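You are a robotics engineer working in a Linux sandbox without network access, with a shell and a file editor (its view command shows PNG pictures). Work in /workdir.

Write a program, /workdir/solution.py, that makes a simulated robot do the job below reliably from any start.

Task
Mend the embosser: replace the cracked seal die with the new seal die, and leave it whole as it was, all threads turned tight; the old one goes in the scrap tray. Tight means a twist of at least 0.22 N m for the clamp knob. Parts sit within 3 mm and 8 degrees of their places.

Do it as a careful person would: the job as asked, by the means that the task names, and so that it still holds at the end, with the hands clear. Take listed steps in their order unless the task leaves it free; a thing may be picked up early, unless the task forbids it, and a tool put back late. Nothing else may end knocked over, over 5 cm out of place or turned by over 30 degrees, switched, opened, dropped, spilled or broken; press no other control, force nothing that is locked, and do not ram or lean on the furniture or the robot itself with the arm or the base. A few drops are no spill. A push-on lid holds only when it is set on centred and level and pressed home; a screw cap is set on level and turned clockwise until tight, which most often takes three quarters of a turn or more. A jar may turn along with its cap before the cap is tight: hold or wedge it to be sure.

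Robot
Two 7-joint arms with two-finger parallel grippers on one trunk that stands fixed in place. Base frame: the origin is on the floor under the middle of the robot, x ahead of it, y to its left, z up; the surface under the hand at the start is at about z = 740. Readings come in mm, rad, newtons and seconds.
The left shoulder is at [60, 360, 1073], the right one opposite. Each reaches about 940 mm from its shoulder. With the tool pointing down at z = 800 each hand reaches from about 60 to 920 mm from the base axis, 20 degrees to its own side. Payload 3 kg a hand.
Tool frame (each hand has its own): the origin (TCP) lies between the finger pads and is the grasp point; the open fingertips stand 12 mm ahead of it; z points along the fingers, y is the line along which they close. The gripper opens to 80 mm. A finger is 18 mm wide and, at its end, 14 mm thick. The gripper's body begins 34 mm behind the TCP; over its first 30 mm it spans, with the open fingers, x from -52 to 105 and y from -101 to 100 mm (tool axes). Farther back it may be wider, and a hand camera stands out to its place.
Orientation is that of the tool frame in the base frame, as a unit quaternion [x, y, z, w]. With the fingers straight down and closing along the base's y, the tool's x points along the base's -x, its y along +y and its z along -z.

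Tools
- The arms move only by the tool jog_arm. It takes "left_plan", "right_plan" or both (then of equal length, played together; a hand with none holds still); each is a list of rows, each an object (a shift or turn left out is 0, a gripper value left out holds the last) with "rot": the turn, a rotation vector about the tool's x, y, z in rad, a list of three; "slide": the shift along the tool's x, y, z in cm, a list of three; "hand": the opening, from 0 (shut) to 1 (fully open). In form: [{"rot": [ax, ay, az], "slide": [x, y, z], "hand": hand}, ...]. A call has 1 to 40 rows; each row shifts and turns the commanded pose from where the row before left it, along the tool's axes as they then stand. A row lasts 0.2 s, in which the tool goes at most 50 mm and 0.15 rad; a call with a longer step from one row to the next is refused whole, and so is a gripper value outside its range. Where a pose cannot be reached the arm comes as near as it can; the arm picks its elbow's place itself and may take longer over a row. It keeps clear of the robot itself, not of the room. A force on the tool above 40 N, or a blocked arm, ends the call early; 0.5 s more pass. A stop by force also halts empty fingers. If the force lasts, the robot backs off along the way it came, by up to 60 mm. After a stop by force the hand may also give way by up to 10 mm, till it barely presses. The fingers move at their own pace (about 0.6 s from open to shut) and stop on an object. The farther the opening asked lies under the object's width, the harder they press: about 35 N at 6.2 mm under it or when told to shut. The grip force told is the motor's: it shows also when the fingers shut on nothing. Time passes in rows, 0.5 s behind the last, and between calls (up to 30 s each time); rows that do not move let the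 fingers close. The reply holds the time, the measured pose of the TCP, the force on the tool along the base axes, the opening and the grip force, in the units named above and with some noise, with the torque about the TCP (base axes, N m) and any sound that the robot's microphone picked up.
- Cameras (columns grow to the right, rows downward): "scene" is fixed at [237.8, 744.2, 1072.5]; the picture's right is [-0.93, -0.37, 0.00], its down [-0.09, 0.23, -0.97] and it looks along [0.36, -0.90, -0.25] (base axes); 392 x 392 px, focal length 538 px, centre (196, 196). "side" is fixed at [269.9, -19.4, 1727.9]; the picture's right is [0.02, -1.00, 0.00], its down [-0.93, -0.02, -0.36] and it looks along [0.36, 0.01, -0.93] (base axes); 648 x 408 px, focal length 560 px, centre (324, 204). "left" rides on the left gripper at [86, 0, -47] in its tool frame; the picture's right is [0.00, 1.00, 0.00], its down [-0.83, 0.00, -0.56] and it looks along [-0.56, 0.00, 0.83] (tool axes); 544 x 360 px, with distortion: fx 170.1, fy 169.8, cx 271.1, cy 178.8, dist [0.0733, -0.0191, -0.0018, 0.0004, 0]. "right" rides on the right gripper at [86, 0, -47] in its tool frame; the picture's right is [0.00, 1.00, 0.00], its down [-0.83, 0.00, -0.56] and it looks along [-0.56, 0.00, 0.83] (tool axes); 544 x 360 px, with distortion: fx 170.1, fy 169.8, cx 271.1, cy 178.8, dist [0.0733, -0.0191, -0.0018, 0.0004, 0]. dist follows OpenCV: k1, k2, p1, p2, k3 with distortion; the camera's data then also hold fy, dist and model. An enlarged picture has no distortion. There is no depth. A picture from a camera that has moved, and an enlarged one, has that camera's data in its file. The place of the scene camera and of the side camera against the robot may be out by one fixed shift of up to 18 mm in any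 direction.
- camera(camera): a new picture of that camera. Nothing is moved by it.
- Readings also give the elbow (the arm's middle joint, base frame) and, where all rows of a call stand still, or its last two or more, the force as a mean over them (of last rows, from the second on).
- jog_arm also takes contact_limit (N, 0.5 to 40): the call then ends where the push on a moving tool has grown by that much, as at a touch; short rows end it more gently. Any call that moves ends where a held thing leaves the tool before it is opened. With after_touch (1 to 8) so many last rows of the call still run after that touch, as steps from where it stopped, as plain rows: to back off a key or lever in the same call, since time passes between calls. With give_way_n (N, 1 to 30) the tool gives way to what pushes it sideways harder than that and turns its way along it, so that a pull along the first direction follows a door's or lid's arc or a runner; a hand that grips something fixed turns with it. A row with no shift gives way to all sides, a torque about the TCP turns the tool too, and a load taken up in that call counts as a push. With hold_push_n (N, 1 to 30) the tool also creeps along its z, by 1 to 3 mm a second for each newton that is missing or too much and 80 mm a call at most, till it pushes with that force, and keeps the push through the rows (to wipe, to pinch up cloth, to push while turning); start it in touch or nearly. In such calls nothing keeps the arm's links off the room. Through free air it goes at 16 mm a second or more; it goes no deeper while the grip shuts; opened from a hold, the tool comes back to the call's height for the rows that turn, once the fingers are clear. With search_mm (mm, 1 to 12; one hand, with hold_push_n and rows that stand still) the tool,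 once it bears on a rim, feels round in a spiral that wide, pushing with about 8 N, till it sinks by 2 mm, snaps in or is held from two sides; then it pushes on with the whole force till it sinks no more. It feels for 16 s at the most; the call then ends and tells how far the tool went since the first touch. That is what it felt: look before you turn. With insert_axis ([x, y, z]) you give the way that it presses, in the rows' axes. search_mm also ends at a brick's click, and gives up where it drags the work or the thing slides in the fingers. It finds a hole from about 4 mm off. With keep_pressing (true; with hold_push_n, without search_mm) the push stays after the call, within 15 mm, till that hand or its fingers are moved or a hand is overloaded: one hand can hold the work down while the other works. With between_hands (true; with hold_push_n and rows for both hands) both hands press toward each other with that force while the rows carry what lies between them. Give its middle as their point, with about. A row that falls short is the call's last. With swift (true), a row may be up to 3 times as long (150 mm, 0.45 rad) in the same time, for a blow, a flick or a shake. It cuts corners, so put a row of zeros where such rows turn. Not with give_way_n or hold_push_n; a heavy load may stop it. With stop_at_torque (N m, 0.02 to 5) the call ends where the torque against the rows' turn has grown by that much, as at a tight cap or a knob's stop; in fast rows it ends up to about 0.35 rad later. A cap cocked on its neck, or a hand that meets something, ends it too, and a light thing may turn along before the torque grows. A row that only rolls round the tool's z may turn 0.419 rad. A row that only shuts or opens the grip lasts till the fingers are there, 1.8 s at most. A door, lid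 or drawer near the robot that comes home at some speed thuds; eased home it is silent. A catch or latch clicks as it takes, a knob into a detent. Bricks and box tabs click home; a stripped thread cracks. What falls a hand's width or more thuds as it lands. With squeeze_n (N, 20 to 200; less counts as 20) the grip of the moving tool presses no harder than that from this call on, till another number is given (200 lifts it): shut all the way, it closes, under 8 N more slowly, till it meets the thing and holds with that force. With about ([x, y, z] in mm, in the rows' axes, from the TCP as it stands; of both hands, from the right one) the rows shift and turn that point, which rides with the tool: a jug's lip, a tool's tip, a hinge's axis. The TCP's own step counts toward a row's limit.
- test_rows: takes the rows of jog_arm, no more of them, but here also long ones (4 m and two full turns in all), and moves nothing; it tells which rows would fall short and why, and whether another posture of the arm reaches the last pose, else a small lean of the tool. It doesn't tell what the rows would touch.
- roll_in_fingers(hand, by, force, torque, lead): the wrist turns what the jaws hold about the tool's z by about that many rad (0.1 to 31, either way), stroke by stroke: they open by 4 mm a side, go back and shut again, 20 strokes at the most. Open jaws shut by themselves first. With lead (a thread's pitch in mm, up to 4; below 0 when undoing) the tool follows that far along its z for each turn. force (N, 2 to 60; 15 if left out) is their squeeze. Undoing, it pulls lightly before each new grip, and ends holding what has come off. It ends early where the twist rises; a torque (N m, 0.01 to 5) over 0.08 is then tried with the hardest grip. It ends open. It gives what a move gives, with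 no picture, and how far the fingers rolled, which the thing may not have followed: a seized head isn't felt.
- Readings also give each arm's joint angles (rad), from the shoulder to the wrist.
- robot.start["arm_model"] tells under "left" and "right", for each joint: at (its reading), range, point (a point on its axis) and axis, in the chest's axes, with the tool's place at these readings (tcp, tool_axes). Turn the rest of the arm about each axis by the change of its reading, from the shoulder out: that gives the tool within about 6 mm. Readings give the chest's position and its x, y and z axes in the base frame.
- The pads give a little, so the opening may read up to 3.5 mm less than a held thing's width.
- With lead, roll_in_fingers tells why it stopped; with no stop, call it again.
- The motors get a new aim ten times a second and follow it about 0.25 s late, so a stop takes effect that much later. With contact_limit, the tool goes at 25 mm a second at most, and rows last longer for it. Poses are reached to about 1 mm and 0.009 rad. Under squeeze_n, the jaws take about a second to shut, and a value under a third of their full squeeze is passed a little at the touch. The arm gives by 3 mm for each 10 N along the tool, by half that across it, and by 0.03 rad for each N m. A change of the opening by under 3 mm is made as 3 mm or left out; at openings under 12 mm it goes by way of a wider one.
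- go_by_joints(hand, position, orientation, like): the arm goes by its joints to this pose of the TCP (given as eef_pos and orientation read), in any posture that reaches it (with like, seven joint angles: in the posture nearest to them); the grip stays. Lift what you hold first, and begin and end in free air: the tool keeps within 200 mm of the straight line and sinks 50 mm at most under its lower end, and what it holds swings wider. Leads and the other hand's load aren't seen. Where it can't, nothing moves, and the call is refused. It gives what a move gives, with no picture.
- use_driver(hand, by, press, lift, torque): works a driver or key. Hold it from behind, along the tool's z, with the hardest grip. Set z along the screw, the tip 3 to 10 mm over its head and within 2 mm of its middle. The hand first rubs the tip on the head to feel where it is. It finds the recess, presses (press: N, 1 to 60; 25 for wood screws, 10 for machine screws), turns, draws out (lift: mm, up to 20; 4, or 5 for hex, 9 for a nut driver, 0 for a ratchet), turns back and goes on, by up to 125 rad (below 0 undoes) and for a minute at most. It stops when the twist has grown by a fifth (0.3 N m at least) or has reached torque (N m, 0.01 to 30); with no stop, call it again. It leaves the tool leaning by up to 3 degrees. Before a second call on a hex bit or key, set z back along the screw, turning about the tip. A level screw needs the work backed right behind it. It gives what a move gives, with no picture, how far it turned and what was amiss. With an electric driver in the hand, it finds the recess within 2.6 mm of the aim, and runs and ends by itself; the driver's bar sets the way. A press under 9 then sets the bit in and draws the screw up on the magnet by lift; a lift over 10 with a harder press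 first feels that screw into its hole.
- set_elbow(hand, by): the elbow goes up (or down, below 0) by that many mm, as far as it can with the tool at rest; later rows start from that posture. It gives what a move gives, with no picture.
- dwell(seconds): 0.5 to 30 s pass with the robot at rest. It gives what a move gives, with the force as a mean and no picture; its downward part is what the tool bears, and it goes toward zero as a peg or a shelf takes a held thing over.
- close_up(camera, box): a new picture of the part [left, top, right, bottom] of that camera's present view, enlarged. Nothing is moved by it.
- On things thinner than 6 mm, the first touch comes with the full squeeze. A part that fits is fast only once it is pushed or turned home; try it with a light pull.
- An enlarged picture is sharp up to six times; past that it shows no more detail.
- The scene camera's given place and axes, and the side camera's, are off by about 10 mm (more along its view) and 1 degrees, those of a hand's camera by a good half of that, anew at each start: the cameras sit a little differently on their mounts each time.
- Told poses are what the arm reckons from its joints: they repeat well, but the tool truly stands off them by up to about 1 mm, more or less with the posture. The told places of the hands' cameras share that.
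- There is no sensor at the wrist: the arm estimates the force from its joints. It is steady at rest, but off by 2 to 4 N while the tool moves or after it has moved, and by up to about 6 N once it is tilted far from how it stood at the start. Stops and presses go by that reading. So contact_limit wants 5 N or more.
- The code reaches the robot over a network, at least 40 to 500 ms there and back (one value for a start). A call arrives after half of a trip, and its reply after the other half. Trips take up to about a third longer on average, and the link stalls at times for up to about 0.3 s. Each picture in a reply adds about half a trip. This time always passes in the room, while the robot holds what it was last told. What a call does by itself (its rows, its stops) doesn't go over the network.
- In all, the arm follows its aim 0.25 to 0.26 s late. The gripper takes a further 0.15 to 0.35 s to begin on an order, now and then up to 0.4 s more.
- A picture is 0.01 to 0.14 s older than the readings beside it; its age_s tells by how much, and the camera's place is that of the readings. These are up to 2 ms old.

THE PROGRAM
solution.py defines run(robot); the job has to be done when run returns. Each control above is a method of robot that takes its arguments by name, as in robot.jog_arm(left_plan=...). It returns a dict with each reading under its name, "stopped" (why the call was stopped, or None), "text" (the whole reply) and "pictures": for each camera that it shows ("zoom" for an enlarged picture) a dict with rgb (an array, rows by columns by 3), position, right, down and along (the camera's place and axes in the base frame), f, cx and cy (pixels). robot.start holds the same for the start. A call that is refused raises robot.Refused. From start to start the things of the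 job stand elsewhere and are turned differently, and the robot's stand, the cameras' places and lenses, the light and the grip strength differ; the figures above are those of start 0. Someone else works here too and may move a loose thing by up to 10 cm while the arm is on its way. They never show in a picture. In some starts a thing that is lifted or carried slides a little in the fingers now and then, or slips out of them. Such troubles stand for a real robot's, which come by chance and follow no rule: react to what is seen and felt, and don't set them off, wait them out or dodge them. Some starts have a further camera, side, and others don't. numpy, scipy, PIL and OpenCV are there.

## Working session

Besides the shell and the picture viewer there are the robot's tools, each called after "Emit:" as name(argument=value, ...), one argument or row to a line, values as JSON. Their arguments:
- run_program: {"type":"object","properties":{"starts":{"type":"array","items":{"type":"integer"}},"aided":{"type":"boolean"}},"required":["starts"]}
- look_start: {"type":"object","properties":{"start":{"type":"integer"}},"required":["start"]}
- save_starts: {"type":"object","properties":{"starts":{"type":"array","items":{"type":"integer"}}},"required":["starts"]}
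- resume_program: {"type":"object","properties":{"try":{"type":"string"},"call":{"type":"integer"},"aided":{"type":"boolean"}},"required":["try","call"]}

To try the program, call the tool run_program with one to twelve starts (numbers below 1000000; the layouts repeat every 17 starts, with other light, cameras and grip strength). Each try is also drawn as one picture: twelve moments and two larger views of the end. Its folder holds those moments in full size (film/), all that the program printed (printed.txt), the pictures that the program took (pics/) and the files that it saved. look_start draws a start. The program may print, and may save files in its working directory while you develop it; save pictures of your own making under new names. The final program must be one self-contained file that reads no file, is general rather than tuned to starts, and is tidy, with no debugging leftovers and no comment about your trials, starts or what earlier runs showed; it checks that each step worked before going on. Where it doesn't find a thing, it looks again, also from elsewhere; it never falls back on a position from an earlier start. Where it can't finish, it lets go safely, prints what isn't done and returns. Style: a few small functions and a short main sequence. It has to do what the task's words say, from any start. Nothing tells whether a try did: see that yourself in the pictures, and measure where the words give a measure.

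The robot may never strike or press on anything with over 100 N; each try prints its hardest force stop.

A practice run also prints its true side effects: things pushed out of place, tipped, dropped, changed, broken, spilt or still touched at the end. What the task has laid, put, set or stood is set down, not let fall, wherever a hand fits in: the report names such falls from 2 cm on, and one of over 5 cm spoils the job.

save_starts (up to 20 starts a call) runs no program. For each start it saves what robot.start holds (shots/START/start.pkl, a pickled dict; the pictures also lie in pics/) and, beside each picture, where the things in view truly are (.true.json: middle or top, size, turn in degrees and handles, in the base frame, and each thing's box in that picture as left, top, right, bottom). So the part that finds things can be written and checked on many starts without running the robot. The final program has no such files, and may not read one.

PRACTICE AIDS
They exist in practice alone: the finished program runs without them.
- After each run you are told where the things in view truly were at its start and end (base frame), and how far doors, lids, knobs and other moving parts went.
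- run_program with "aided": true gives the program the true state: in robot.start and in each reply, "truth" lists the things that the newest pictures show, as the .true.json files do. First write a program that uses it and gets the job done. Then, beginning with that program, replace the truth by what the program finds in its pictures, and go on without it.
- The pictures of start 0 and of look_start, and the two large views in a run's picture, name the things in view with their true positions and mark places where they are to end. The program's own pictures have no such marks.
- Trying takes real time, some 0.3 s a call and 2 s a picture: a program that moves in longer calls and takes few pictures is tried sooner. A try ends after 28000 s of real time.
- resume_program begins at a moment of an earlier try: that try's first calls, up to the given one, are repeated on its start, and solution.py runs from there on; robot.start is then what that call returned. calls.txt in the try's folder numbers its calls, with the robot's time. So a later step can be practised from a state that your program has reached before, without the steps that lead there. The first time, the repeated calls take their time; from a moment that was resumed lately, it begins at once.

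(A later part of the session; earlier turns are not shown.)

```bash
cd /workdir && cat dev/b_vision.py; cat dev/z_dev.py; cat dev/y_drop.py; cat dev/lg.sh dev/ev.sh dev/ld.py dev/sub.py
```

```text
# ---------------------------------------------------------------- seeing

# For each colour: the mix of tones that drops across its edge.
EDGE_WEIGHTS = np.array([[0, 0, 0], [1, 0, 0], [0, 1, 0], [0, 1, 0],
                         [0, 0, -0.6], [1.2, -1.2, 0], [-1, 0, 0], [0, 0, 0.6]])
# How well a drawn colour (row) agrees with a seen one (column).
ALIKE = np.float32([[1, 0, 0, 0, 0.3, 0], [0, 1, 0, 0.5, 0, 0], [0, 0, 1, 0.3, 0, 0], [0, 0.3, 0, 1, 0.5, 0],
                    [0, 0, 0, 0, 1, 0.8], [0, 0, 0, 0, 0.7, 1], [0, 0, 0, 0, 0.5, 1], [0, 0, 1, 0.3, 0, 0]])


class View:
    """A hand camera's picture as tones (red, yellow, light), its geometry, and the screen of other solids in it."""

    def __init__(self, picture, mount, screen=()):
        rgb, f, self.screen = picture["rgb"], picture["f"], list(screen)
        self.f, self.centre, self.mount = f, np.array([picture["cx"], picture["cy"]]) - 0.5, mount
        self.told = rigid(picture["position"], Rotation.from_matrix(
            np.array([picture["right"], picture["down"], picture["along"]]).T))
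        if "dist" in picture:
            lens = np.array([[f, 0, picture["cx"]], [0, picture["fy"], picture["cy"]], [0, 0, 1]])
            plain = np.array([[f, 0, picture["cx"]], [0, f, picture["cy"]], [0, 0, 1]])
            maps = cv2.initUndistortRectifyMap(lens, np.array(picture["dist"], float), None, plain,
                                               rgb.shape[1::-1], cv2.CV_32FC1)
            rgb = cv2.remap(rgb, *maps, cv2.INTER_LINEAR, borderMode=cv2.BORDER_REPLICATE)
        r, g, b = np.moveaxis(cv2.GaussianBlur(rgb.astype(np.float32), (0, 0), 1.0) + 8, 2, 0)
        self.tones = np.log([r / g, g / b, r + g + b])
        self.size = np.array(rgb.shape[1::-1])

    def camera(self):
        return self.told @ screw(self.mount)

    def depth(self, points):
        return apply(inv(self.camera()), points)[..., 2]

    def pixels(self, points):
        seen = apply(inv(self.camera()), points)
        return seen[..., :2] / np.maximum(seen[..., 2:], 5) * self.f + self.centre

    def ground(self, pixel, z):
        """The point at height z that is seen at this pixel."""
        camera = self.camera()
        ray = camera[:3, :3] @ np.r_[(pixel - self.centre) / self.f, 1]
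        return camera[:3, 3] + ray * (z - camera[2, 3]) / min(ray[2], -1e-3)

    def sample(self, pixels):
        return np.array([map_coordinates(tone, pixels.T[::-1], order=1, mode="nearest").T for tone in self.tones])

    def colours(self):
        """Each pixel's colour, judged against the green table; for wide pictures."""
        green = self.tones[1] - self.tones[0]
        table = (green > 0.15) & (green < 0.55) & (self.tones[0] < 0.03)
        red, yellow, light = self.tones - np.median(self.tones[:, table], axis=1)[:, None, None]
        return np.select([(yellow > 0.22) & (yellow > red + 0.05), (yellow > 0.15) & (red > 0.25), red > 0.42,
                          light < np.where(red - yellow > 0.04, -0.6, -1.3), red - yellow > 0.16],
                         [BRASS, BRONZE, RED, BLACK, GREY], TABLE)


def paint(view, shape, corner=(0, 0), size=None):
    """Draw the solids from the lowest up: an image of their indices, with -1 for the background."""
    canvas = np.full((view.size if size is None else size)[::-1], -1, np.int16)
    for index in np.argsort([corners[:, 2].max() for corners, _ in shape], kind="stable"):
        hull = cv2.convexHull(np.round((view.pixels(shape[index][0]) - corner) * 16).astype(np.int32))
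        cv2.fillConvexPoly(canvas, hull, int(index), shift=4)
    return canvas


def match(view, agreement, shape, window):
    """Slide the drawn shape, with a band of background round it, over the window: best agreement and pixel shift."""
    pixels = view.pixels(corners_of(shape))
    band = int(np.clip(np.ptp(pixels, axis=0).min() / 6, 3, 10))
    corner = np.floor(pixels.min(0)).astype(int) - band - 1
    size = np.ceil(pixels.max(0)).astype(int) + band + 2 - corner
    if size.max() > 500:
        return 0.0, np.zeros(2)
    drawn = np.array([colour for _, colour in shape] + [TABLE])[paint(view, shape, corner, size)]
    body = drawn != TABLE
    rim = cv2.dilate(body.astype(np.uint8), cv2.getStructuringElement(cv2.MORPH_ELLIPSE, (2 * band + 1,) * 2)) > body
    weight = 0.6 * body / max(body.sum(), 1) + 0.4 * rim / max(rim.sum(), 1)
    shift = np.float32([[1, 0, window - corner[0]], [0, 1, window - corner[1]]])
    score = sum(cv2.matchTemplate(cv2.warpAffine(agreement[colour], shift, tuple(size + 2 * window)),
                                  np.float32(weight * (drawn == colour)), cv2.TM_CCORR) for colour in np.unique(drawn))
    _, best, _, where = cv2.minMaxLoc(score)
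    return best, np.array(where) - window


def recognise(view, shape, rests, allowed, others):
    """Try the shape in each resting pose on each new blob of its first colour: (agreement, pose), the best first."""
    colours, (anchor, colour), found = view.colours(), shape[0], []
    known = np.array([solid[1] for solid in view.screen + others] + [TABLE])[paint(view, view.screen + others)]
    agreement = ALIKE[:, colours]
    agreement[:, (known != TABLE) & (ALIKE[known, colours] > 0.6)] *= 0.4
    agreement[TABLE, known != TABLE] = 1
    _, _, stats, centres = cv2.connectedComponentsWithStats(np.uint8(agreement[colour] > 0.75))
    for (stat, pixel), rest in product([blob for blob in zip(stats[1:], centres[1:]) if blob[0][4] > 15], rests):
        centre = apply(rest, middle(anchor))
        place = view.ground(pixel, centre[2])
        pose = frame(*(place - centre)) @ rest
        full = np.prod(np.ptp(anchor[:, :2], axis=0) * view.f / view.depth(place))
        if 0.15 * full < stat[4] < 5 * full and allowed(pose):
            for window in (int(stat[2:4].max() / 3) + 3, 3):
                score, shift = match(view, agreement, placed(shape, pose), window)
                place = view.ground(view.pixels(place) + shift, place[2])
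                pose = frame(*(place - centre)) @ rest
            found.append((score, pose))
    return sorted((guess for guess in found if allowed(guess[1])), key=lambda guess: -guess[0])


def outline(view, shape):
    """Points where the shape's solids meet another colour in the view, with outward normals and colours."""
    solids = shape + view.screen
    canvas, found = paint(view, solids), []
    colours = np.array([colour for _, colour in solids] + [TABLE])
    tops = np.array([corners[:, 2].max() for corners, _ in solids] + [-np.inf])
    for index, (corners, colour) in enumerate(shape):
        hull = corners[cv2.convexHull(np.float32(view.pixels(corners)), returnPoints=False)[:, 0]]
        sides = view.pixels(np.roll(hull, -1, 0)) - view.pixels(hull)
        points, side = along(hull, norm(sides, axis=1), 5)
        normals = sides[side, ::-1] * [1, -1]
        normals /= norm(normals, axis=1, keepdims=True)
        pixels = view.pixels(points)
        inner, outer = (canvas[tuple(np.clip(np.round(pixels + d * normals), 0, view.size - 1).astype(int).T[::-1])]
                        for d in (-3, 3))
        keep = ((pixels > 6) & (pixels < view.size - 7)).all(1) & (inner == index)
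        keep &= (colours[outer] != colour) & (tops[outer] <= tops[index])
        kinds = np.where((colour == FACE) & (colours[outer] != BRASS), BRASS, colour)
        found.append((points[keep], normals[keep], kinds[keep]))
    return [np.concatenate(column) for column in zip(*found)]


def edges(view, shape, reach):
    """For each outline point the strongest edge of its colour within reach: points, normals, pixels, seen."""
    points, normals, colours = outline(view, shape)
    span = np.ceil(reach * view.f / view.depth(corners_of(shape).mean(0)).clip(40)) + 2
    across = np.arange(-span, span + 0.1, 0.5)
    lines = view.pixels(points)[:, None] + across[:, None] * normals[:, None]
    profile = np.einsum("cnk,nc->nk", view.sample(lines), EDGE_WEIGHTS[colours])
    drop = (profile[:, :-4] - profile[:, 4:]) * (1 - 0.5 * (across[2:-2] / span) ** 2)
    best = drop.argmax(1)
    return points, normals, lines[np.arange(len(points)), best + 2], drop.max(1) > 0.06


def fit(views, shape, pose, spread, reaches=(6, 5, 4, 3, 2, 1.5, 1.2), mount=None):
    """Pull the shape's outline onto the edges: the share of the outline that is then seen, and the pose.

    spread tells how freely the shape may shift and turn along the base's axes. With mount, the views'
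    camera mount is corrected as well.
    """
    spread = np.r_[spread, [] if mount is None else [5, 5, 8, 0.01, 0.01, 0.01]]
    pivot = frame(*apply(pose, middle(corners_of(shape))))

    def moved(x):
        if mount is not None:
            mount[:] = (x * spread)[6:]
        return pivot @ screw((x * spread)[:6]) @ inv(pivot) @ pose

    def misses(x):
        now = moved(x)
        return np.concatenate([((view.pixels(apply(now, points)) - pixels) * normals).sum(1)[seen]
                               * view.depth(now[:3, 3]).clip(60) / view.f
                               for view, points, normals, pixels, seen in marks])

    x = np.zeros(len(spread))
    for reach in reaches:
        now, marks = moved(x), []
        for view in views:
            points, *rest = edges(view, placed(shape, now), reach)
            marks.append((view, apply(inv(now), points), *rest))
        miss = misses(x)
        slopes = np.array([misses(x + 1e-3 * step) - miss for step in np.eye(len(x))]).T * 1e3
        step = np.zeros_like(x)
        for _ in range(6):
            weighted = slopes.T / (1 + ((miss + slopes @ step) * 4 / reach) ** 2)
            step = -np.linalg.solve(weighted @ slopes + np.eye(len(x)), weighted @ miss + x)
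        x = x + step
    return np.sum(abs(misses(x)) < 0.8) / max(sum(len(mark[1]) for mark in marks), 40), moved(x)


def best_fit(views, shape, guesses, *options):
    return max((fit(views, shape, guess, *options) for guess in guesses), key=lambda found: found[0])


def engraving(views, die):
    """How clearly the seal's dark ring shows on the top of a die at this pose: over 0 if it does, 0 if out of view."""
    rings = apply(die, np.array([prism(disc(ENGRAVED_RING + off), DIE_HEIGHT) for off in np.arange(-2, 2.1, 0.25)]))
    sights = [(view, apply(inv(die), view.camera()[:3, 3])) for view in views]
    lights = [view.sample(view.pixels(rings))[2] for view, eye in sights if eye[2] > 0.35 * norm(eye)]
    return max((np.median(np.median(light, axis=0) - light.min(0)) - 0.07 for light in lights), default=0)


# ================= development wrapper (not part of the final program)
import warnings as _w; _w.simplefilter("ignore")
import pickle as _pk, traceback as _tb, time as _tm, json as _js
_TN={'base':'embosser head','head':'embosser head','knob':'clamp knob','old die':'cracked seal die','new die':'seal die','tray':'scrap tray'}
class _Proxy:
    def __init__(s,r):
        s._r=r; s.start=r.start; s.Refused=r.Refused; s.n=0; s.truth={}; s.shots=[]; s.last=dict(r.start); s.note(r.start); s.f=open('log.txt','w'); s.base0=None
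    def note(s,r):
        for t in r.get('truth',[]) or []:
            if 'centre' in t: s.truth[t['name']]=dict(t,n=s.n)
    def log(s,*a): print(*a,file=s.f,flush=True)
    def __getattr__(s,name):
        def f(**kw):
            s.n+=1; r=getattr(s._r,name)(**kw); s.note(r); s.last.update(r)
            h=kw.get('hand') or kw.get('camera') or ('left' if 'left_plan' in kw else 'right')
            if name in('camera','close_up'):
                p=dict(list(r['pictures'].values())[0]); p['rgb']=cv2.imencode('.png',p['rgb'],[cv2.IMWRITE_PNG_COMPRESSION,3])[1]
                st=[x.name for x in _tb.extract_stack()]
                p.update(n=s.n,hand=h,truth=dict(s.truth),tool=_C.tool(),opening=_C.opening(),mount=_C.mounts[h].copy(),stack=st[-7:-1],held=_C.held and (_C.held.name,_C.held.inside,_C.held.grip.width),fitted=set(_C.fitted),fallen=set(_C.fallen),loose=dict(_C.loose),base=_C.base); s.shots.append(p)
                s.log(s.n,name,h,'<',st[-4],st[-5])
            else:
                o={k:v for k,v in kw.items() if not k.endswith('_plan') and k!='hand'}
                pl=kw.get(h+'_plan'); ex=[l[:140] for l in r['text'].split('\n') if not l.startswith(('left_','right_','chest','time_s','stops so')) and 'joints allow' not in l and l!=r['stopped'] and not l.startswith('stopped')]
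                R=Rotation.from_quat(r[h+'_orientation']).as_matrix()
                s.log(s.n,name[:4],'t%.0f'%r['time_s'],h[0],len(pl) if pl else '',o or '',r[h+'_eef_pos'],'yaw %.0f'%np.degrees(np.arctan2(-R[0,1],R[1,1])),'F',r[h+'_contact_force'],'Mz',r[h+'_moment'][2],'op',r[h+'_opening'],r[h+'_grip_force'],'q',*['%.1f'%r[h+'_joint angles'][i] for i in (0,1,2,6)],(r['stopped'] or '').split(';')[0][-75:],ex or '')
            return r
        return f
def _true(name):
    t=_P.truth.get(_TN[name])
    if name=='base': t=_P.base0
    if t is None: return None
    a=np.radians(t['yaw']+90); p=frame(*t['centre'],a)
    return p@frame(-2.5 if 'die' in name else 0,0,{'base':-66,'head':-26,'knob':-12,'tray':-14}.get(name,-8),np.pi/8 if name=='knob' else 0)
def _err(name,pose):
    t=_true(name)
    e=Rotation.from_matrix(pose[:3,:3]).as_euler('ZYX',degrees=True)
    s='%s at %s ypr %s'%(name,np.round(pose[:3,3],1),np.round(e,1))
    if t is None: return s
    per={'knob':8,'tray':2}.get(name,1); T=_P.truth[_TN[name]] if name!='base' else {}
    if (T.get('tilt') or 0)>8 or lean(pose)>0.15:
        return s+' MID %s lean %.0f TRUE %s yaw %s tilt %s (n%s)'%(np.round(middle(apply(pose,RIMS[name])),1),np.degrees(lean(pose)),T.get('centre'),T.get('yaw'),T.get('tilt'),T.get('n'))
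    return s+' ERR %s %.1f'%(np.round(pose[:3,3]-t[:3,3],1),np.degrees(wrap(per*(heading(pose)-heading(t)))/per))
def _wrap(fn,after):
    f=globals()[fn]
    def g(*a,**k):
        t=_tm.process_time(); r=f(*a,**k); after(r,_tm.process_time()-t,*a,**k); return r
    globals()[fn]=g
_seen=[]
_last=[None]
_wrap('fit',lambda r,t,*a,**k:_seen.append(round(float(r[0]),2)))
_wrap('best_fit',lambda r,t,*a,**k:_last.__setitem__(0,r[1]))
_wrap('recognise',lambda r,t,*a,**k:_seen.append(round(float(r[0][0]),2) if r else 0))
def _pop():
    s=list(_seen); _seen.clear(); return s if len(s)<10 else sorted(s)[::-1][:8]+['of %d'%len(s)]
_wrap('spot',lambda r,t,c,v,n,*a,**k:_P.log('   spot',n,len(r),_pop(),_err(n,c.pose(n)) if r else '','%.1fs'%t))
_wrap('measure',lambda r,t,c,n,*a,**k:_P.log('   measure',bool(r),_pop(),_err(n,c.pose(n)),'%.1fs'%t))
_wrap('examine',lambda r,t,c,n,*a,**k:_P.log('   examine',bool(r),_pop(),_err(n,c.pose(n)),'%.1fs'%t))
_wrap('engraving',lambda r,t,*a,**k:_P.log('   engraving %.3f'%r))
_wrap('in_tray',lambda r,t,*a,**k:_P.log('   in_tray',r))
_wrap('calibrate',lambda r,t,c:_P.log('   calibrate',c.hand,_pop(),_err('base',c.base),np.round(c.mounts[c.hand][:3],1),np.round(np.degrees(c.mounts[c.hand][3:]),2),'%.1fs'%t))
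_wrap('route',lambda r,t,c,n,w,h:_P.log('   route',n,w,'->',r[0],r[1],'grip w%.0f'%r[2].width,'grasp yaw %.0f lean %.0f'%(np.degrees(heading(r[3])),180-np.degrees(lean(r[3]))),'goal',np.round(r[4][:3,3]),'yaw %.0f lean %.0f'%(np.degrees(heading(r[4])),np.degrees(lean(r[4]))),'%.1fs'%t))
_il=inspect_load
def inspect_load(c):
    e=c.tool()@c.held.inside; _il(c); _P.log('   load',_pop(),'EXPECT',_err(c.held.name,e),'\n        FIT',_err(c.held.name,_last[0]))
_wrap('seated',lambda r,t,c,n:_P.log('   seated',r,_pop(),_err(n,_last[0]),'off',np.round(apart(c.pose(n),_last[0]),2)))
_Cell=Cell
def Cell(robot):
    global _C
    _C=_Cell(robot); return _C
_run=run; _print=print
def print(*a,**k):
    _print(*a,**k)
    if 'file' not in k: _P.log('>>>',*a)
def run(robot):
    global _P
    _P=_Proxy(robot); _P.base0=_P.truth.get('embosser head')
    try: globals().get('_test',_run)(_P)
    except Exception: _P.log(_tb.format_exc()); _print(_tb.format_exc()[-600:])
    finally: _pk.dump(dict(shots=_P.shots,bare=_C.bare,base0=_P.base0),open('shots.pkl','wb'))

# ---- practice only: lets parts fall, to exercise the recovery
_PLAN=[('knob','table'),('head','table'),('old die','tray'),('new die','embosser'),('head','embosser'),('knob','embosser')]
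_N=3; _TILT=0.35
_put=put; _rng=[None]; _DROPS=set()
def put(cell,name,where):
    if _rng[0] is None:
        _rng[0]=np.random.default_rng(int(cell.robot.start['pictures']['left']['rgb'].sum())%100000+1)
        _DROPS.update(_PLAN[i] for i in _rng[0].choice(6,_N,replace=False))
    r=_rng[0]
    if (name,where) in _DROPS:
        _DROPS.discard((name,where))
        place,_,grip,grasp,goal=route(cell,name,where,[cell.hand])
        a,b=cell.tool(),goal@grasp
        t=r.choice([0,1,r.uniform(0,0.3),r.uniform(0.7,1),r.uniform(0,1)])
        p=between(cell.hand,a,b,2); p=p[int(t*(len(p)-1))]
        load=apply(cell.held.inside,RIMS[name]); boxes=np.r_[gripper(cell.opening()+14),[[load.min(0),load.max(0)]]]
        p=raised(p,10)
        while gap(p,boxes,cell.obstacles())<8: p=raised(p,5)
        p=raised(p,r.uniform(0,25))
        cell.travel(p)
        q=raised(p,5)@frame(tilt=r.uniform(-_TILT,_TILT*0.4),roll=r.uniform(-0.3,0.3)*_TILT)
        if strain(cell.hand,q)<np.inf and gap(q,boxes,cell.obstacles())>5 and bottom(q,boxes)>TABLE_Z+5: cell.move(q)
        held,cell.held=cell.held,None; pose=cell.tool()@held.inside
        cell.grip(grip.width+14)
        cell.loose[name]=raised(pose,-max(0,hovering(apply(pose,RIMS[name]),cell.solids()))); cell.fallen.add(name)
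        _P.log('!!!!! TEST DROP',name,where,'t %.2f'%t,np.round(pose[:3,3]),'lean %.0f'%np.degrees(lean(pose)))
        cell.move(raised(p,25))
        raise Mishap(f'test drop of the {name} on the way to the {where}')
    return _put(cell,name,where)
# usage: lg.sh run start from to  (call numbers)
f=$(ls -d /workdir/runs/$(printf %03d $1)_start$2)/log.txt
awk -v a=${3:-0} -v b=${4:-9999} '/^[0-9]+ /{n=$1} n>=a&&n<=b' $f | grep -v '^  File\|^    [a-z~]\|^     *[~^]' | sed -e "s/'contact_limit'/cl/; s/ jog_//; s/ (right hand)//; s/ (left hand)//; s/n row .*: the force on the tool changed by as much as was asked/TOUCH/; s/hand out of reach, approached as far as the arm can/OOR/; s/, / /g; s/  */ /g" | cut -c1-${5:-220}
# events only: ev.sh run start from to width
bash /workdir/dev/lg.sh $1 $2 ${3:-0} ${4:-9999} 400 | awk '/^[0-9]+ /{n=$1} !/^[0-9]+ (t[0-9]|close_up|camera)/ || /TOUCH|OOR|force|left the|sank/ {print n": "$0}' | sed 's/ypr //; s/ F \[[^]]*\] Mz [-0-9.]*//; s/ q [-0-9. ]*/ /' | cut -c1-${5:-210}
import pickle,sys,time,glob
sys.path.insert(0,'/workdir/dev')
from clean import *
from mont import mont
TN={'base':'embosser head','head':'embosser head','knob':'clamp knob','old die':'cracked seal die','new die':'seal die','tray':'scrap tray'}
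def load(run):
    run,_,st=str(run).partition('_')
    f=glob.glob(f'/workdir/runs/{int(run):03d}_start{st or "*"}/shots.pkl')[0]
    d=pickle.load(open(f,'rb'))
    for s in d['shots']: s['rgb']=cv2.imdecode(s['rgb'],1); s['base0']=d['base0']; s['run']=run+'_'+st
    return {s['n']:s for s in d['shots']},d
def true(s,name):
    t=s['truth'].get(TN[name])
    if name=='base': t=s['base0']
    if t is None: return None
    p=frame(*t['centre'],np.radians(t['yaw']+90))
    return p@frame(-2.5 if 'die' in name else 0,0,{'base':-66,'head':-26,'knob':-12,'tray':-14}.get(name,-8),np.pi/8 if name=='knob' else 0)
def undist(s):
    rgb=s['rgb']; f=s['f']
    if 'dist' in s:
        lens = np.array([[f, 0, s["cx"]], [0, s["fy"], s["cy"]], [0, 0, 1]]); plain = np.array([[f, 0, s["cx"]], [0, f, s["cy"]], [0, 0, 1]])
        rgb=cv2.remap(rgb,*cv2.initUndistortRectifyMap(lens,np.array(s["dist"],float),None,plain,rgb.shape[1::-1],cv2.CV_32FC1),cv2.INTER_LINEAR)
    return rgb.copy()
def overlay(s,v,shape,reach=None,k=1):
    im=cv2.resize(undist(s),None,fx=k,fy=k,interpolation=cv2.INTER_CUBIC)
    pts,nm,_=outline(v,shape)
    for p in v.pixels(pts): cv2.circle(im,tuple(np.int32(np.round(((p+.5)*k-.5)*16))),16,(0,255,255),-1,shift=4)
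    if reach:
        _,_,px,seen=edges(v,shape,reach)
        for p in px[seen]: cv2.circle(im,tuple(np.int32(np.round(((p+.5)*k-.5)*16))),16,(255,0,255),-1,shift=4)
    cv2.putText(im,f"{s['run']}:{s['n']}",(3,14),0,0.5,(255,255,0),1)
    return im
def assembly(fitted): return SHAPES["base"] + [solid for name in sorted(fitted) for solid in placed(SHAPES[name], HOME[name])]
if __name__=='__main__':
    S,_=load(sys.argv[1]); ims=[]
    for n in sys.argv[2:]:
        i=S[int(n)]['rgb'].copy(); cv2.putText(i,n,(3,14),0,0.5,(255,255,0),1); ims.append(i)
    mont(ims,'/tmp/m.png',3)
def sub(path,pairs):
    s=open('/workdir/dev/'+path).read()
    for a,b in pairs:
        assert s.count(a)==1,(path,a,s.count(a))
        s=s.replace(a,b)
    open('/workdir/dev/'+path,'w').write(s)
```

```bash
cd /workdir && cat dev/t_spot.py; cat dev/t_plan.py; ls runs | tail -40; ls runs/035_start63; cat runs/035_start63/calls.txt | cut -c1-200 | head -80
```

```text
import sys; sys.path.insert(0,'/workdir/dev')
from ld import *
import clean as C, re
_r=C.recognise; last=[0]
def rec(*a):
    r=_r(*a); last[0]=r[0][0] if r else 0; return r
C.recognise=rec
def cell_of(s):
    class R: start={}
    c=Cell(R()); c.hand=s['hand']; c.base=s['base']; c.fitted=set(s['fitted']); c.loose=dict(s['loose']); return c
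def view_of(s):
    fingers = [(np.array(list(product(*box.T))), BLACK) for box in gripper(s['opening'])[:4]]
    return View(s,s['mount'],placed(fingers,s['tool']))
if __name__=='__main__':
  res={}
  for f in sorted(glob.glob('/workdir/runs/02[1-3]_*/shots.pkl')):
    m=re.search(r'/0(\d+)_start(\d+)',f); S,d=load(m[1]+'_'+m[2])
    for n,s in S.items():
        if 'dist' not in s or s['base'] is None or (s['run']=='21_11' and n>60) or n<13: continue
        v=view_of(s)
        for name in s['loose']:
            t=s['truth'].get(TN[name])
            if t is None or t['n']!=n or t.get('tilt',0)>5 or name not in ('knob','old die','head','new die'): continue
            P=true(s,name); px=v.pixels(apply(P,RIMS[name]))
            if (px<5).any() or (px>[539,230]).any() or norm(P[:2,3]-s['loose'][name][:2,3])>30: continue
            c=cell_of(s); g=spot(c,v,name,P[:2,3],200)
            e=norm(g[0][:2,3]-P[:2,3]) if g else -1
            res.setdefault(name,[]).append((round(last[0],2),round(e),s['run'],n))
  for k,v in res.items():
    print(k,len(v),'low',sorted(v)[:8],'\n   far',sorted(v,key=lambda x:-x[1])[:6])
# offline planner test with a kinematic stand-in for the robot
import pickle,sys,time,json,glob
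sys.path.insert(0,'/workdir/dev')
import clean as C
from clean import *
TN={'base':'embosser head','new die':'seal die','tray':'scrap tray'}
def setup(st):
    class R: start=pickle.load(open(f'/workdir/shots/{st}/start.pkl','rb'))
    T={}
    for f in glob.glob(f'/workdir/shots/{st}/pics/*.true.json'):
        j=json.load(open(f)); j=j['things'] if isinstance(j,dict) else j
        for t in j:
            if 'centre' in t: T[t['name']]=t
    c=Cell(R())
    c.call=lambda control,**a:{'pictures':R.start['pictures']}
    survey(c,['base','tray','new die'])
    P={n:frame(*T[t]['centre'][:2],740,np.radians(T[t]['yaw']+90)) for n,t in TN.items()}
    c.base=P.pop('base'); c.loose=P
    return c
def do(c,name,where,out,n=8):
    for k in range(n):
        t0=time.time(); c.setbacks=k
        place,hand,grip,grasp,goal=route(c,name,where,SIDE); c.hand=hand
        pts=c.obstacles(without=name); a=c.pose(name)@grasp; b=goal@grasp
        sl=lambda p:180-np.degrees(lean(p))
        out.append('%s>%s %s(%d,%d)[%.0f/%.0f]%s%s'%(name[0],place[:2],hand[0].upper(),*goal[:2,3],effort(hand,a,grip,pts,700),effort(hand,b,grip,pts,700),
            ' slant %.0f/%.0f g%d lean %.0f'%(sl(a),sl(b),[g is grip for g in GRIPS[name]].index(True),np.degrees(lean(goal))) if max(sl(a),sl(b))>3 or grip is not GRIPS[name][0] else '', ' %.0fs'%(time.time()-t0) if time.time()-t0>2 else ''))
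        c.fitted.discard(name); c.loose.pop(name,None)
        if place=='embosser': c.fitted.add(name)
        else:
            if place=='table':   # it settles into the nearest rest
                for _,att in RESTS[name]:
                    up=goal[:3,:3]@att[2,:3]
                    if up[2]>0.9:
                        ax=np.cross(up,[0,0,1]); r=rigid([0,0,0],Rotation.from_rotvec(ax/max(norm(ax),1e-9)*np.arccos(min(1,up[2]))))
                        m=middle(apply(goal,RIMS[name])); g=goal.copy(); g[:3,3]=0
                        goal=frame(*m[:2])@standing(name,r@g); break
            c.loose[name]=goal
        if place==where and (where!='table' or lean(goal)<0.1): return True
if __name__=='__main__':
  for st in map(int,sys.argv[1:] or range(17)):
    c=setup(st); out=[]; t0=time.time()
    try:
        for name,where in STEPS: do(c,name,where,out)
    except Mishap as m: out.append('!!'+str(m))
    print(st,np.round(c.base[:2,3]),' '.join(out),'%.0fs'%(time.time()-t0))
031_start15
031_start16
031_start7
032_start16
032_start29
032_start30
032_start31
032_start32
032_start33
032_start34
032_start35
032_start36
032_start37
032_start38
032_start39
033_start30
034_start100
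034_start101
034_start102
034_start103
034_start104
034_start105
034_start106
034_start107
034_start108
034_start109
034_start110
034_start111
035_start44
035_start45
035_start46
035_start47
035_start48
035_start52
035_start53
035_start61
035_start62
035_start63
035_start64
035_start65
calls.txt
film.png
log.txt
printed.txt
shots.pkl
solution.py
1 0.2 s camera
2 1.9 s camera
3 5.9 s jog_arm
4 8.3 s jog_arm
5 8.6 s camera
6 9.8 s close_up
7 12.5 s jog_arm
8 12.9 s close_up
9 15.9 s jog_arm
10 16.2 s close_up
11 19.5 s jog_arm
12 19.8 s close_up
13 22.3 s jog_arm
14 23.5 s jog_arm
15 24.5 s jog_arm
16 26.9 s jog_arm
17 99.0 s roll_in_fingers
18 161.2 s roll_in_fingers
19 221.1 s roll_in_fingers
20 222.2 s jog_arm
21 223.7 s jog_arm
22 225.4 s jog_arm
23 226.4 s jog_arm
24 228.1 s jog_arm
25 228.4 s camera
26 233.2 s jog_arm
27 233.5 s close_up
28 237.7 s jog_arm
29 238.0 s close_up
30 242.3 s jog_arm
31 242.7 s close_up
32 246.4 s jog_arm
33 252.4 s jog_arm
34 252.8 s close_up
35 254.2 s jog_arm
36 256.6 s jog_arm
37 283.3 s roll_in_fingers
38 284.9 s jog_arm
39 286.3 s jog_arm
40 287.9 s set_elbow
41 290.4 s jog_arm
42 290.7 s camera
43 296.2 s jog_arm
44 296.5 s camera
45 303.8 s jog_arm
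46 304.1 s camera
47 309.7 s jog_arm
48 310.1 s camera
49 316.9 s jog_arm
50 318.1 s jog_arm
51 318.4 s camera
52 324.3 s jog_arm
53 324.7 s camera
54 331.0 s jog_arm
55 331.3 s camera
56 336.8 s jog_arm
57 337.1 s camera
58 343.7 s jog_arm
59 345.0 s jog_arm
60 345.3 s camera
61 350.9 s jog_arm
62 351.3 s camera
63 358.1 s jog_arm
64 358.4 s camera
65 363.1 s jog_arm
66 363.4 s camera
67 369.2 s jog_arm
68 370.5 s jog_arm
69 370.8 s camera
70 378.2 s jog_arm
71 378.5 s camera
72 383.9 s jog_arm
73 384.3 s camera
74 389.8 s jog_arm
75 390.1 s camera
76 397.6 s jog_arm
77 398.9 s jog_arm
78 399.2 s camera
79 404.8 s jog_arm
80 405.1 s camera
```

```bash
cd /workdir && bash dev/lg.sh 35 63 12 52 330
```

```text
12 close_up right < calibrate g
 spot new die 0 [0.79 0] 0.0s
 spot tray 0 [0] 0.0s
 calibrate right [] base at [ 580.2 -149.6 740. ] ypr [-0.1 -0. 0. ] ERR [0.2 0.4 0. ] -0.1 [-0.6 -5.2 6.5] [ 0.49 -0.43 0.19] 1.8s
 route knob table -> table right grip w35 grasp yaw 135 lean 0 goal [680. -10. 740.] yaw -0 lean 0 0.2s
13 t22 r 1 [618.1 -158.2 900.4] yaw 166 F [0.0 -0.9 -0.1] Mz -0.07 op 46.0 0.0 q -0.4 0.5 0.8 -2.2 
14 t24 r 2 [619.8 -149.8 883.2] yaw 158 F [0.6 -0.5 0.5] Mz 0.04 op 46.0 0.0 q -0.3 0.5 0.7 -2.1 
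15 t24 r 1 [619.9 -150.0 872.0] yaw 158 F [-1.5 0.9 0.4] Mz 0.01 op 46.0 0.0 q -0.3 0.6 0.7 -2.0 
16 t27 r 8 {cl: 7} [620.4 -149.1 848.3] yaw 157 F [-0.7 0.0 1.4] Mz -0.02 op 46.0 0.1 q -0.3 0.6 0.7 -2.0 
17 roll t99 r {'by': -31 'lead': -1.25 'force': 30} [619.8 -149.8 852.4] yaw -112 F [0.4 -0.4 -0.3] Mz -0.03 op 53.8 0.0 q -0.5 0.7 0.9 -3.5 ['fingers rolled: -14.155' 'strokes: 7']
18 roll t161 r {'by': -31 'lead': -1.25 'force': 30} [620.0 -150.4 855.0] yaw -111 F [-2.0 0.1 1.3] Mz -0.04 op 53.8 0.0 q -0.5 0.7 0.9 -3.5 ['fingers rolled: -12.566' 'strokes: 5']
19 roll t221 r {'by': -31 'lead': -1.25 'force': 30} [619.7 -150.0 862.3] yaw -121 F [-0.4 0.7 2.1] Mz -0.12 op 34.8 33.1 q -0.4 0.6 0.8 -3.4 it has come off its thread and is still held ['fingers rolled: -12.392' 'strokes: 5']
20 t222 r 1 [619.7 -149.9 862.3] yaw -121 F [-0.3 0.6 2.0] Mz -0.12 op 34.8 32.7 q -0.4 0.6 0.8 -3.4 
21 t224 r 4 [619.7 -149.7 883.0] yaw -121 F [-0.8 -0.9 -0.9] Mz -0.13 op 24.9 0.1 q -0.5 0.6 0.9 -3.4 stopped in row 4: the held thing left the tool 
>>> Trying again: the knob slipped out of the fingers
22 t225 r 1 [619.7 -149.8 882.8] yaw -121 F [-0.8 -0.7 -0.7] Mz -0.14 op 46.4 0.0 q -0.5 0.6 0.9 -3.4 
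23 t226 r 1 [619.7 -150.2 899.7] yaw -121 F [-1.0 0.6 -0.7] Mz 0.02 op 46.4 0.0 q -0.5 0.6 0.9 -3.4 
24 t228 r 4 [597.1 -162.1 1003.5] yaw -151 F [-2.1 -1.0 -1.4] Mz 0.06 op 46.4 0.1 q -0.6 0.3 1.0 -3.1 
25 camera right < locate pick
 spot knob 35 [0.91] knob at [ 617.1 -152.7 855.8] ypr [-165. 0. -180.] MID [ 617.3 -152.8 843.9] lean 180 TRUE [620.0 -150.0 849.0] yaw -8.0 tilt 0 (n25) 3.2s
26 t233 r 3 [650.1 -146.2 944.0] yaw -170 F [-2.8 -0.9 2.5] Mz 0.04 op 46.4 0.1 q -0.4 0.5 0.8 -2.7 
27 close_up right < examine g
28 t238 r 16 [605.7 -185.3 944.0] yaw 69 F [-2.0 -1.1 -0.4] Mz -0.01 op 46.4 0.0 q -0.2 0.3 0.5 -0.8 
29 close_up right < examine g
30 t242 r 16 [596.6 -125.8 943.9] yaw -53 F [0.3 0.7 1.1] Mz 0.06 op 46.4 0.0 q 0.2 0.3 0.2 1.4 
31 close_up right < examine g
 examine True [0.9 0.9 0.9 0.9 0.9 0.9 0.9 0.7 'of 35'] knob at [ 620.5 -149.6 837.4] ypr [14.6 -1.2 0.1] ERR [0.5 0.4 0.4] 0.1 2.5s
 route knob table -> table right grip w35 grasp yaw 135 lean 0 goal [680. -10. 740.] yaw -0 lean 0 0.2s
 route knob table -> table right grip w35 grasp yaw 135 lean 0 goal [680. -10. 740.] yaw -0 lean 0 0.1s
32 t246 r 1 [596.8 -125.7 944.0] yaw -53 F [0.2 0.0 0.8] Mz 0.05 op 46.4 0.1 q 0.2 0.3 0.2 1.4 
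33 t252 r 26 [619.6 -149.3 892.5] yaw 150 F [-0.2 -1.8 1.9] Mz 0.0 op 46.4 0.1 q -0.4 0.5 0.8 -1.9 
34 close_up right < measure g
 measure True [0.84] knob at [ 620.7 -149.8 837.4] ypr [13.9 -1.2 0.1] ERR [0.7 0.2 0.4] -0.6 0.1s
35 t254 r 1 [620.1 -150.5 878.6] yaw 149 F [-1.9 -0.9 0.2] Mz 0.13 op 46.4 0.1 q -0.4 0.5 0.7 -1.9 
36 t257 r 8 {cl: 7} [620.0 -151.0 855.4] yaw 149 F [-0.6 -1.6 1.0] Mz 0.03 op 46.4 0.0 q -0.3 0.6 0.7 -1.9 
37 roll t283 r {'by': -31 'lead': -1.25 'force': 30} [612.1 -176.6 853.0] yaw -114 F [-1.7 -1.0 0.9] Mz 0.07 op 0.0 25.1 q -0.6 0.7 0.9 -3.4 the grip shut on nothing ['fingers rolled: -1.047' 'strokes: 3']
>>> Trying again: the knob did not come off
38 t285 r 1 [612.1 -176.6 853.0] yaw -114 F [-1.6 -1.1 0.9] Mz 0.07 op 46.2 0.1 q -0.6 0.7 0.9 -3.4 
39 t286 r 3 [612.5 -176.9 899.8] yaw -114 F [0.8 -0.4 -0.7] Mz -0.08 op 46.2 0.1 q -0.7 0.6 1.0 -3.5 
 route knob table -> table right grip w35 grasp yaw -0 lean 0 goal [680. -10. 740.] yaw 45 lean 0 0.2s
40 set_ t288 r {'by': 300} [612.1 -176.3 900.4] yaw -114 F [0.2 -0.5 1.3] Mz 0.07 op 46.2 0.0 q -0.4 0.5 0.8 -3.6 ['right OOR: row 1']
41 t290 r 8 [594.6 -153.0 1011.2] yaw -174 F [-1.5 0.7 -1.0] Mz 0.05 op 46.2 0.1 q -0.4 0.2 0.8 -2.8 
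42 camera right < locate pick
 spot knob 4 [0.87] knob at [ 588.7 -118.3 779.3] ypr [105. -90. 0.] MID [ 592.8 -130.4 779.3] lean 90 TRUE [620.0 -150.0 849.0] yaw -13.0 tilt 0 (n42) 4.1s
43 t296 r 2 [566.3 -132.7 947.1] yaw -174 F [-1.4 0.3 2.0] Mz -0.07 op 46.2 0.0 q -0.3 0.2 0.8 -2.7 
44 camera right < locate pick
 spot knob 35 [0.94] knob at [ 617.7 -153.2 855.8] ypr [-165. 0. -180.] MID [ 617.9 -153.3 843.9] lean 180 TRUE [620.0 -150.0 849.0] yaw -13.0 tilt 0 (n44) 5.9s
45 t304 r 2 [592.5 -156.1 1005.1] yaw -173 F [-0.3 -0.8 0.5] Mz 0.01 op 46.2 0.1 q -0.4 0.2 0.8 -2.8 
46 camera right < locate pick
 spot knob 16 [0.87] knob at [ 582.4 -117.8 779.3] ypr [120. -90. 0.] MID [ 590.3 -129.3 779.3] lean 90 TRUE [620.0 -150.0 849.0] yaw -13.0 tilt 0 (n46) 4.1s
47 t310 r 2 [565.0 -132.3 946.5] yaw -174 F [-1.0 -0.6 1.2] Mz -0.02 op 46.2 0.1 q -0.3 0.2 0.8 -2.7 
48 camera right < locate pick
 spot knob 35 [0.94] knob at [ 617.9 -153. 855.8] ypr [-165. 0. -180.] MID [ 618.2 -153.1 843.9] lean 180 TRUE [620.0 -150.0 849.0] yaw -13.0 tilt 0 (n48) 5.5s
>>> Trying again: the knob could not be measured
49 t317 r 1 [565.4 -132.7 946.7] yaw -174 F [-1.0 -0.8 0.7] Mz -0.04 op 46.2 0.0 q -0.3 0.2 0.8 -2.7 
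50 t318 r 2 [592.2 -156.3 1005.6] yaw -174 F [-1.8 -0.5 0.6] Mz -0.16 op 46.2 0.1 q -0.4 0.2 0.8 -2.8 
51 camera right < locate pick
 spot knob 15 [0.87] knob at [ 588.1 -116.4 779.3] ypr [105. -90. 0.] MID [ 592.3 -128.5 779.3] lean 90 TRUE [620.0 -150.0 849.0] yaw -13.0 tilt 0 (n51) 4.4s
52 t324 r 2 [567.0 -130.7 986.9] yaw -174 F [1.3 -1.3 1.4] Mz -0.05 op 46.2 0.0 q -0.3 0.2 0.8 -2.7 
```

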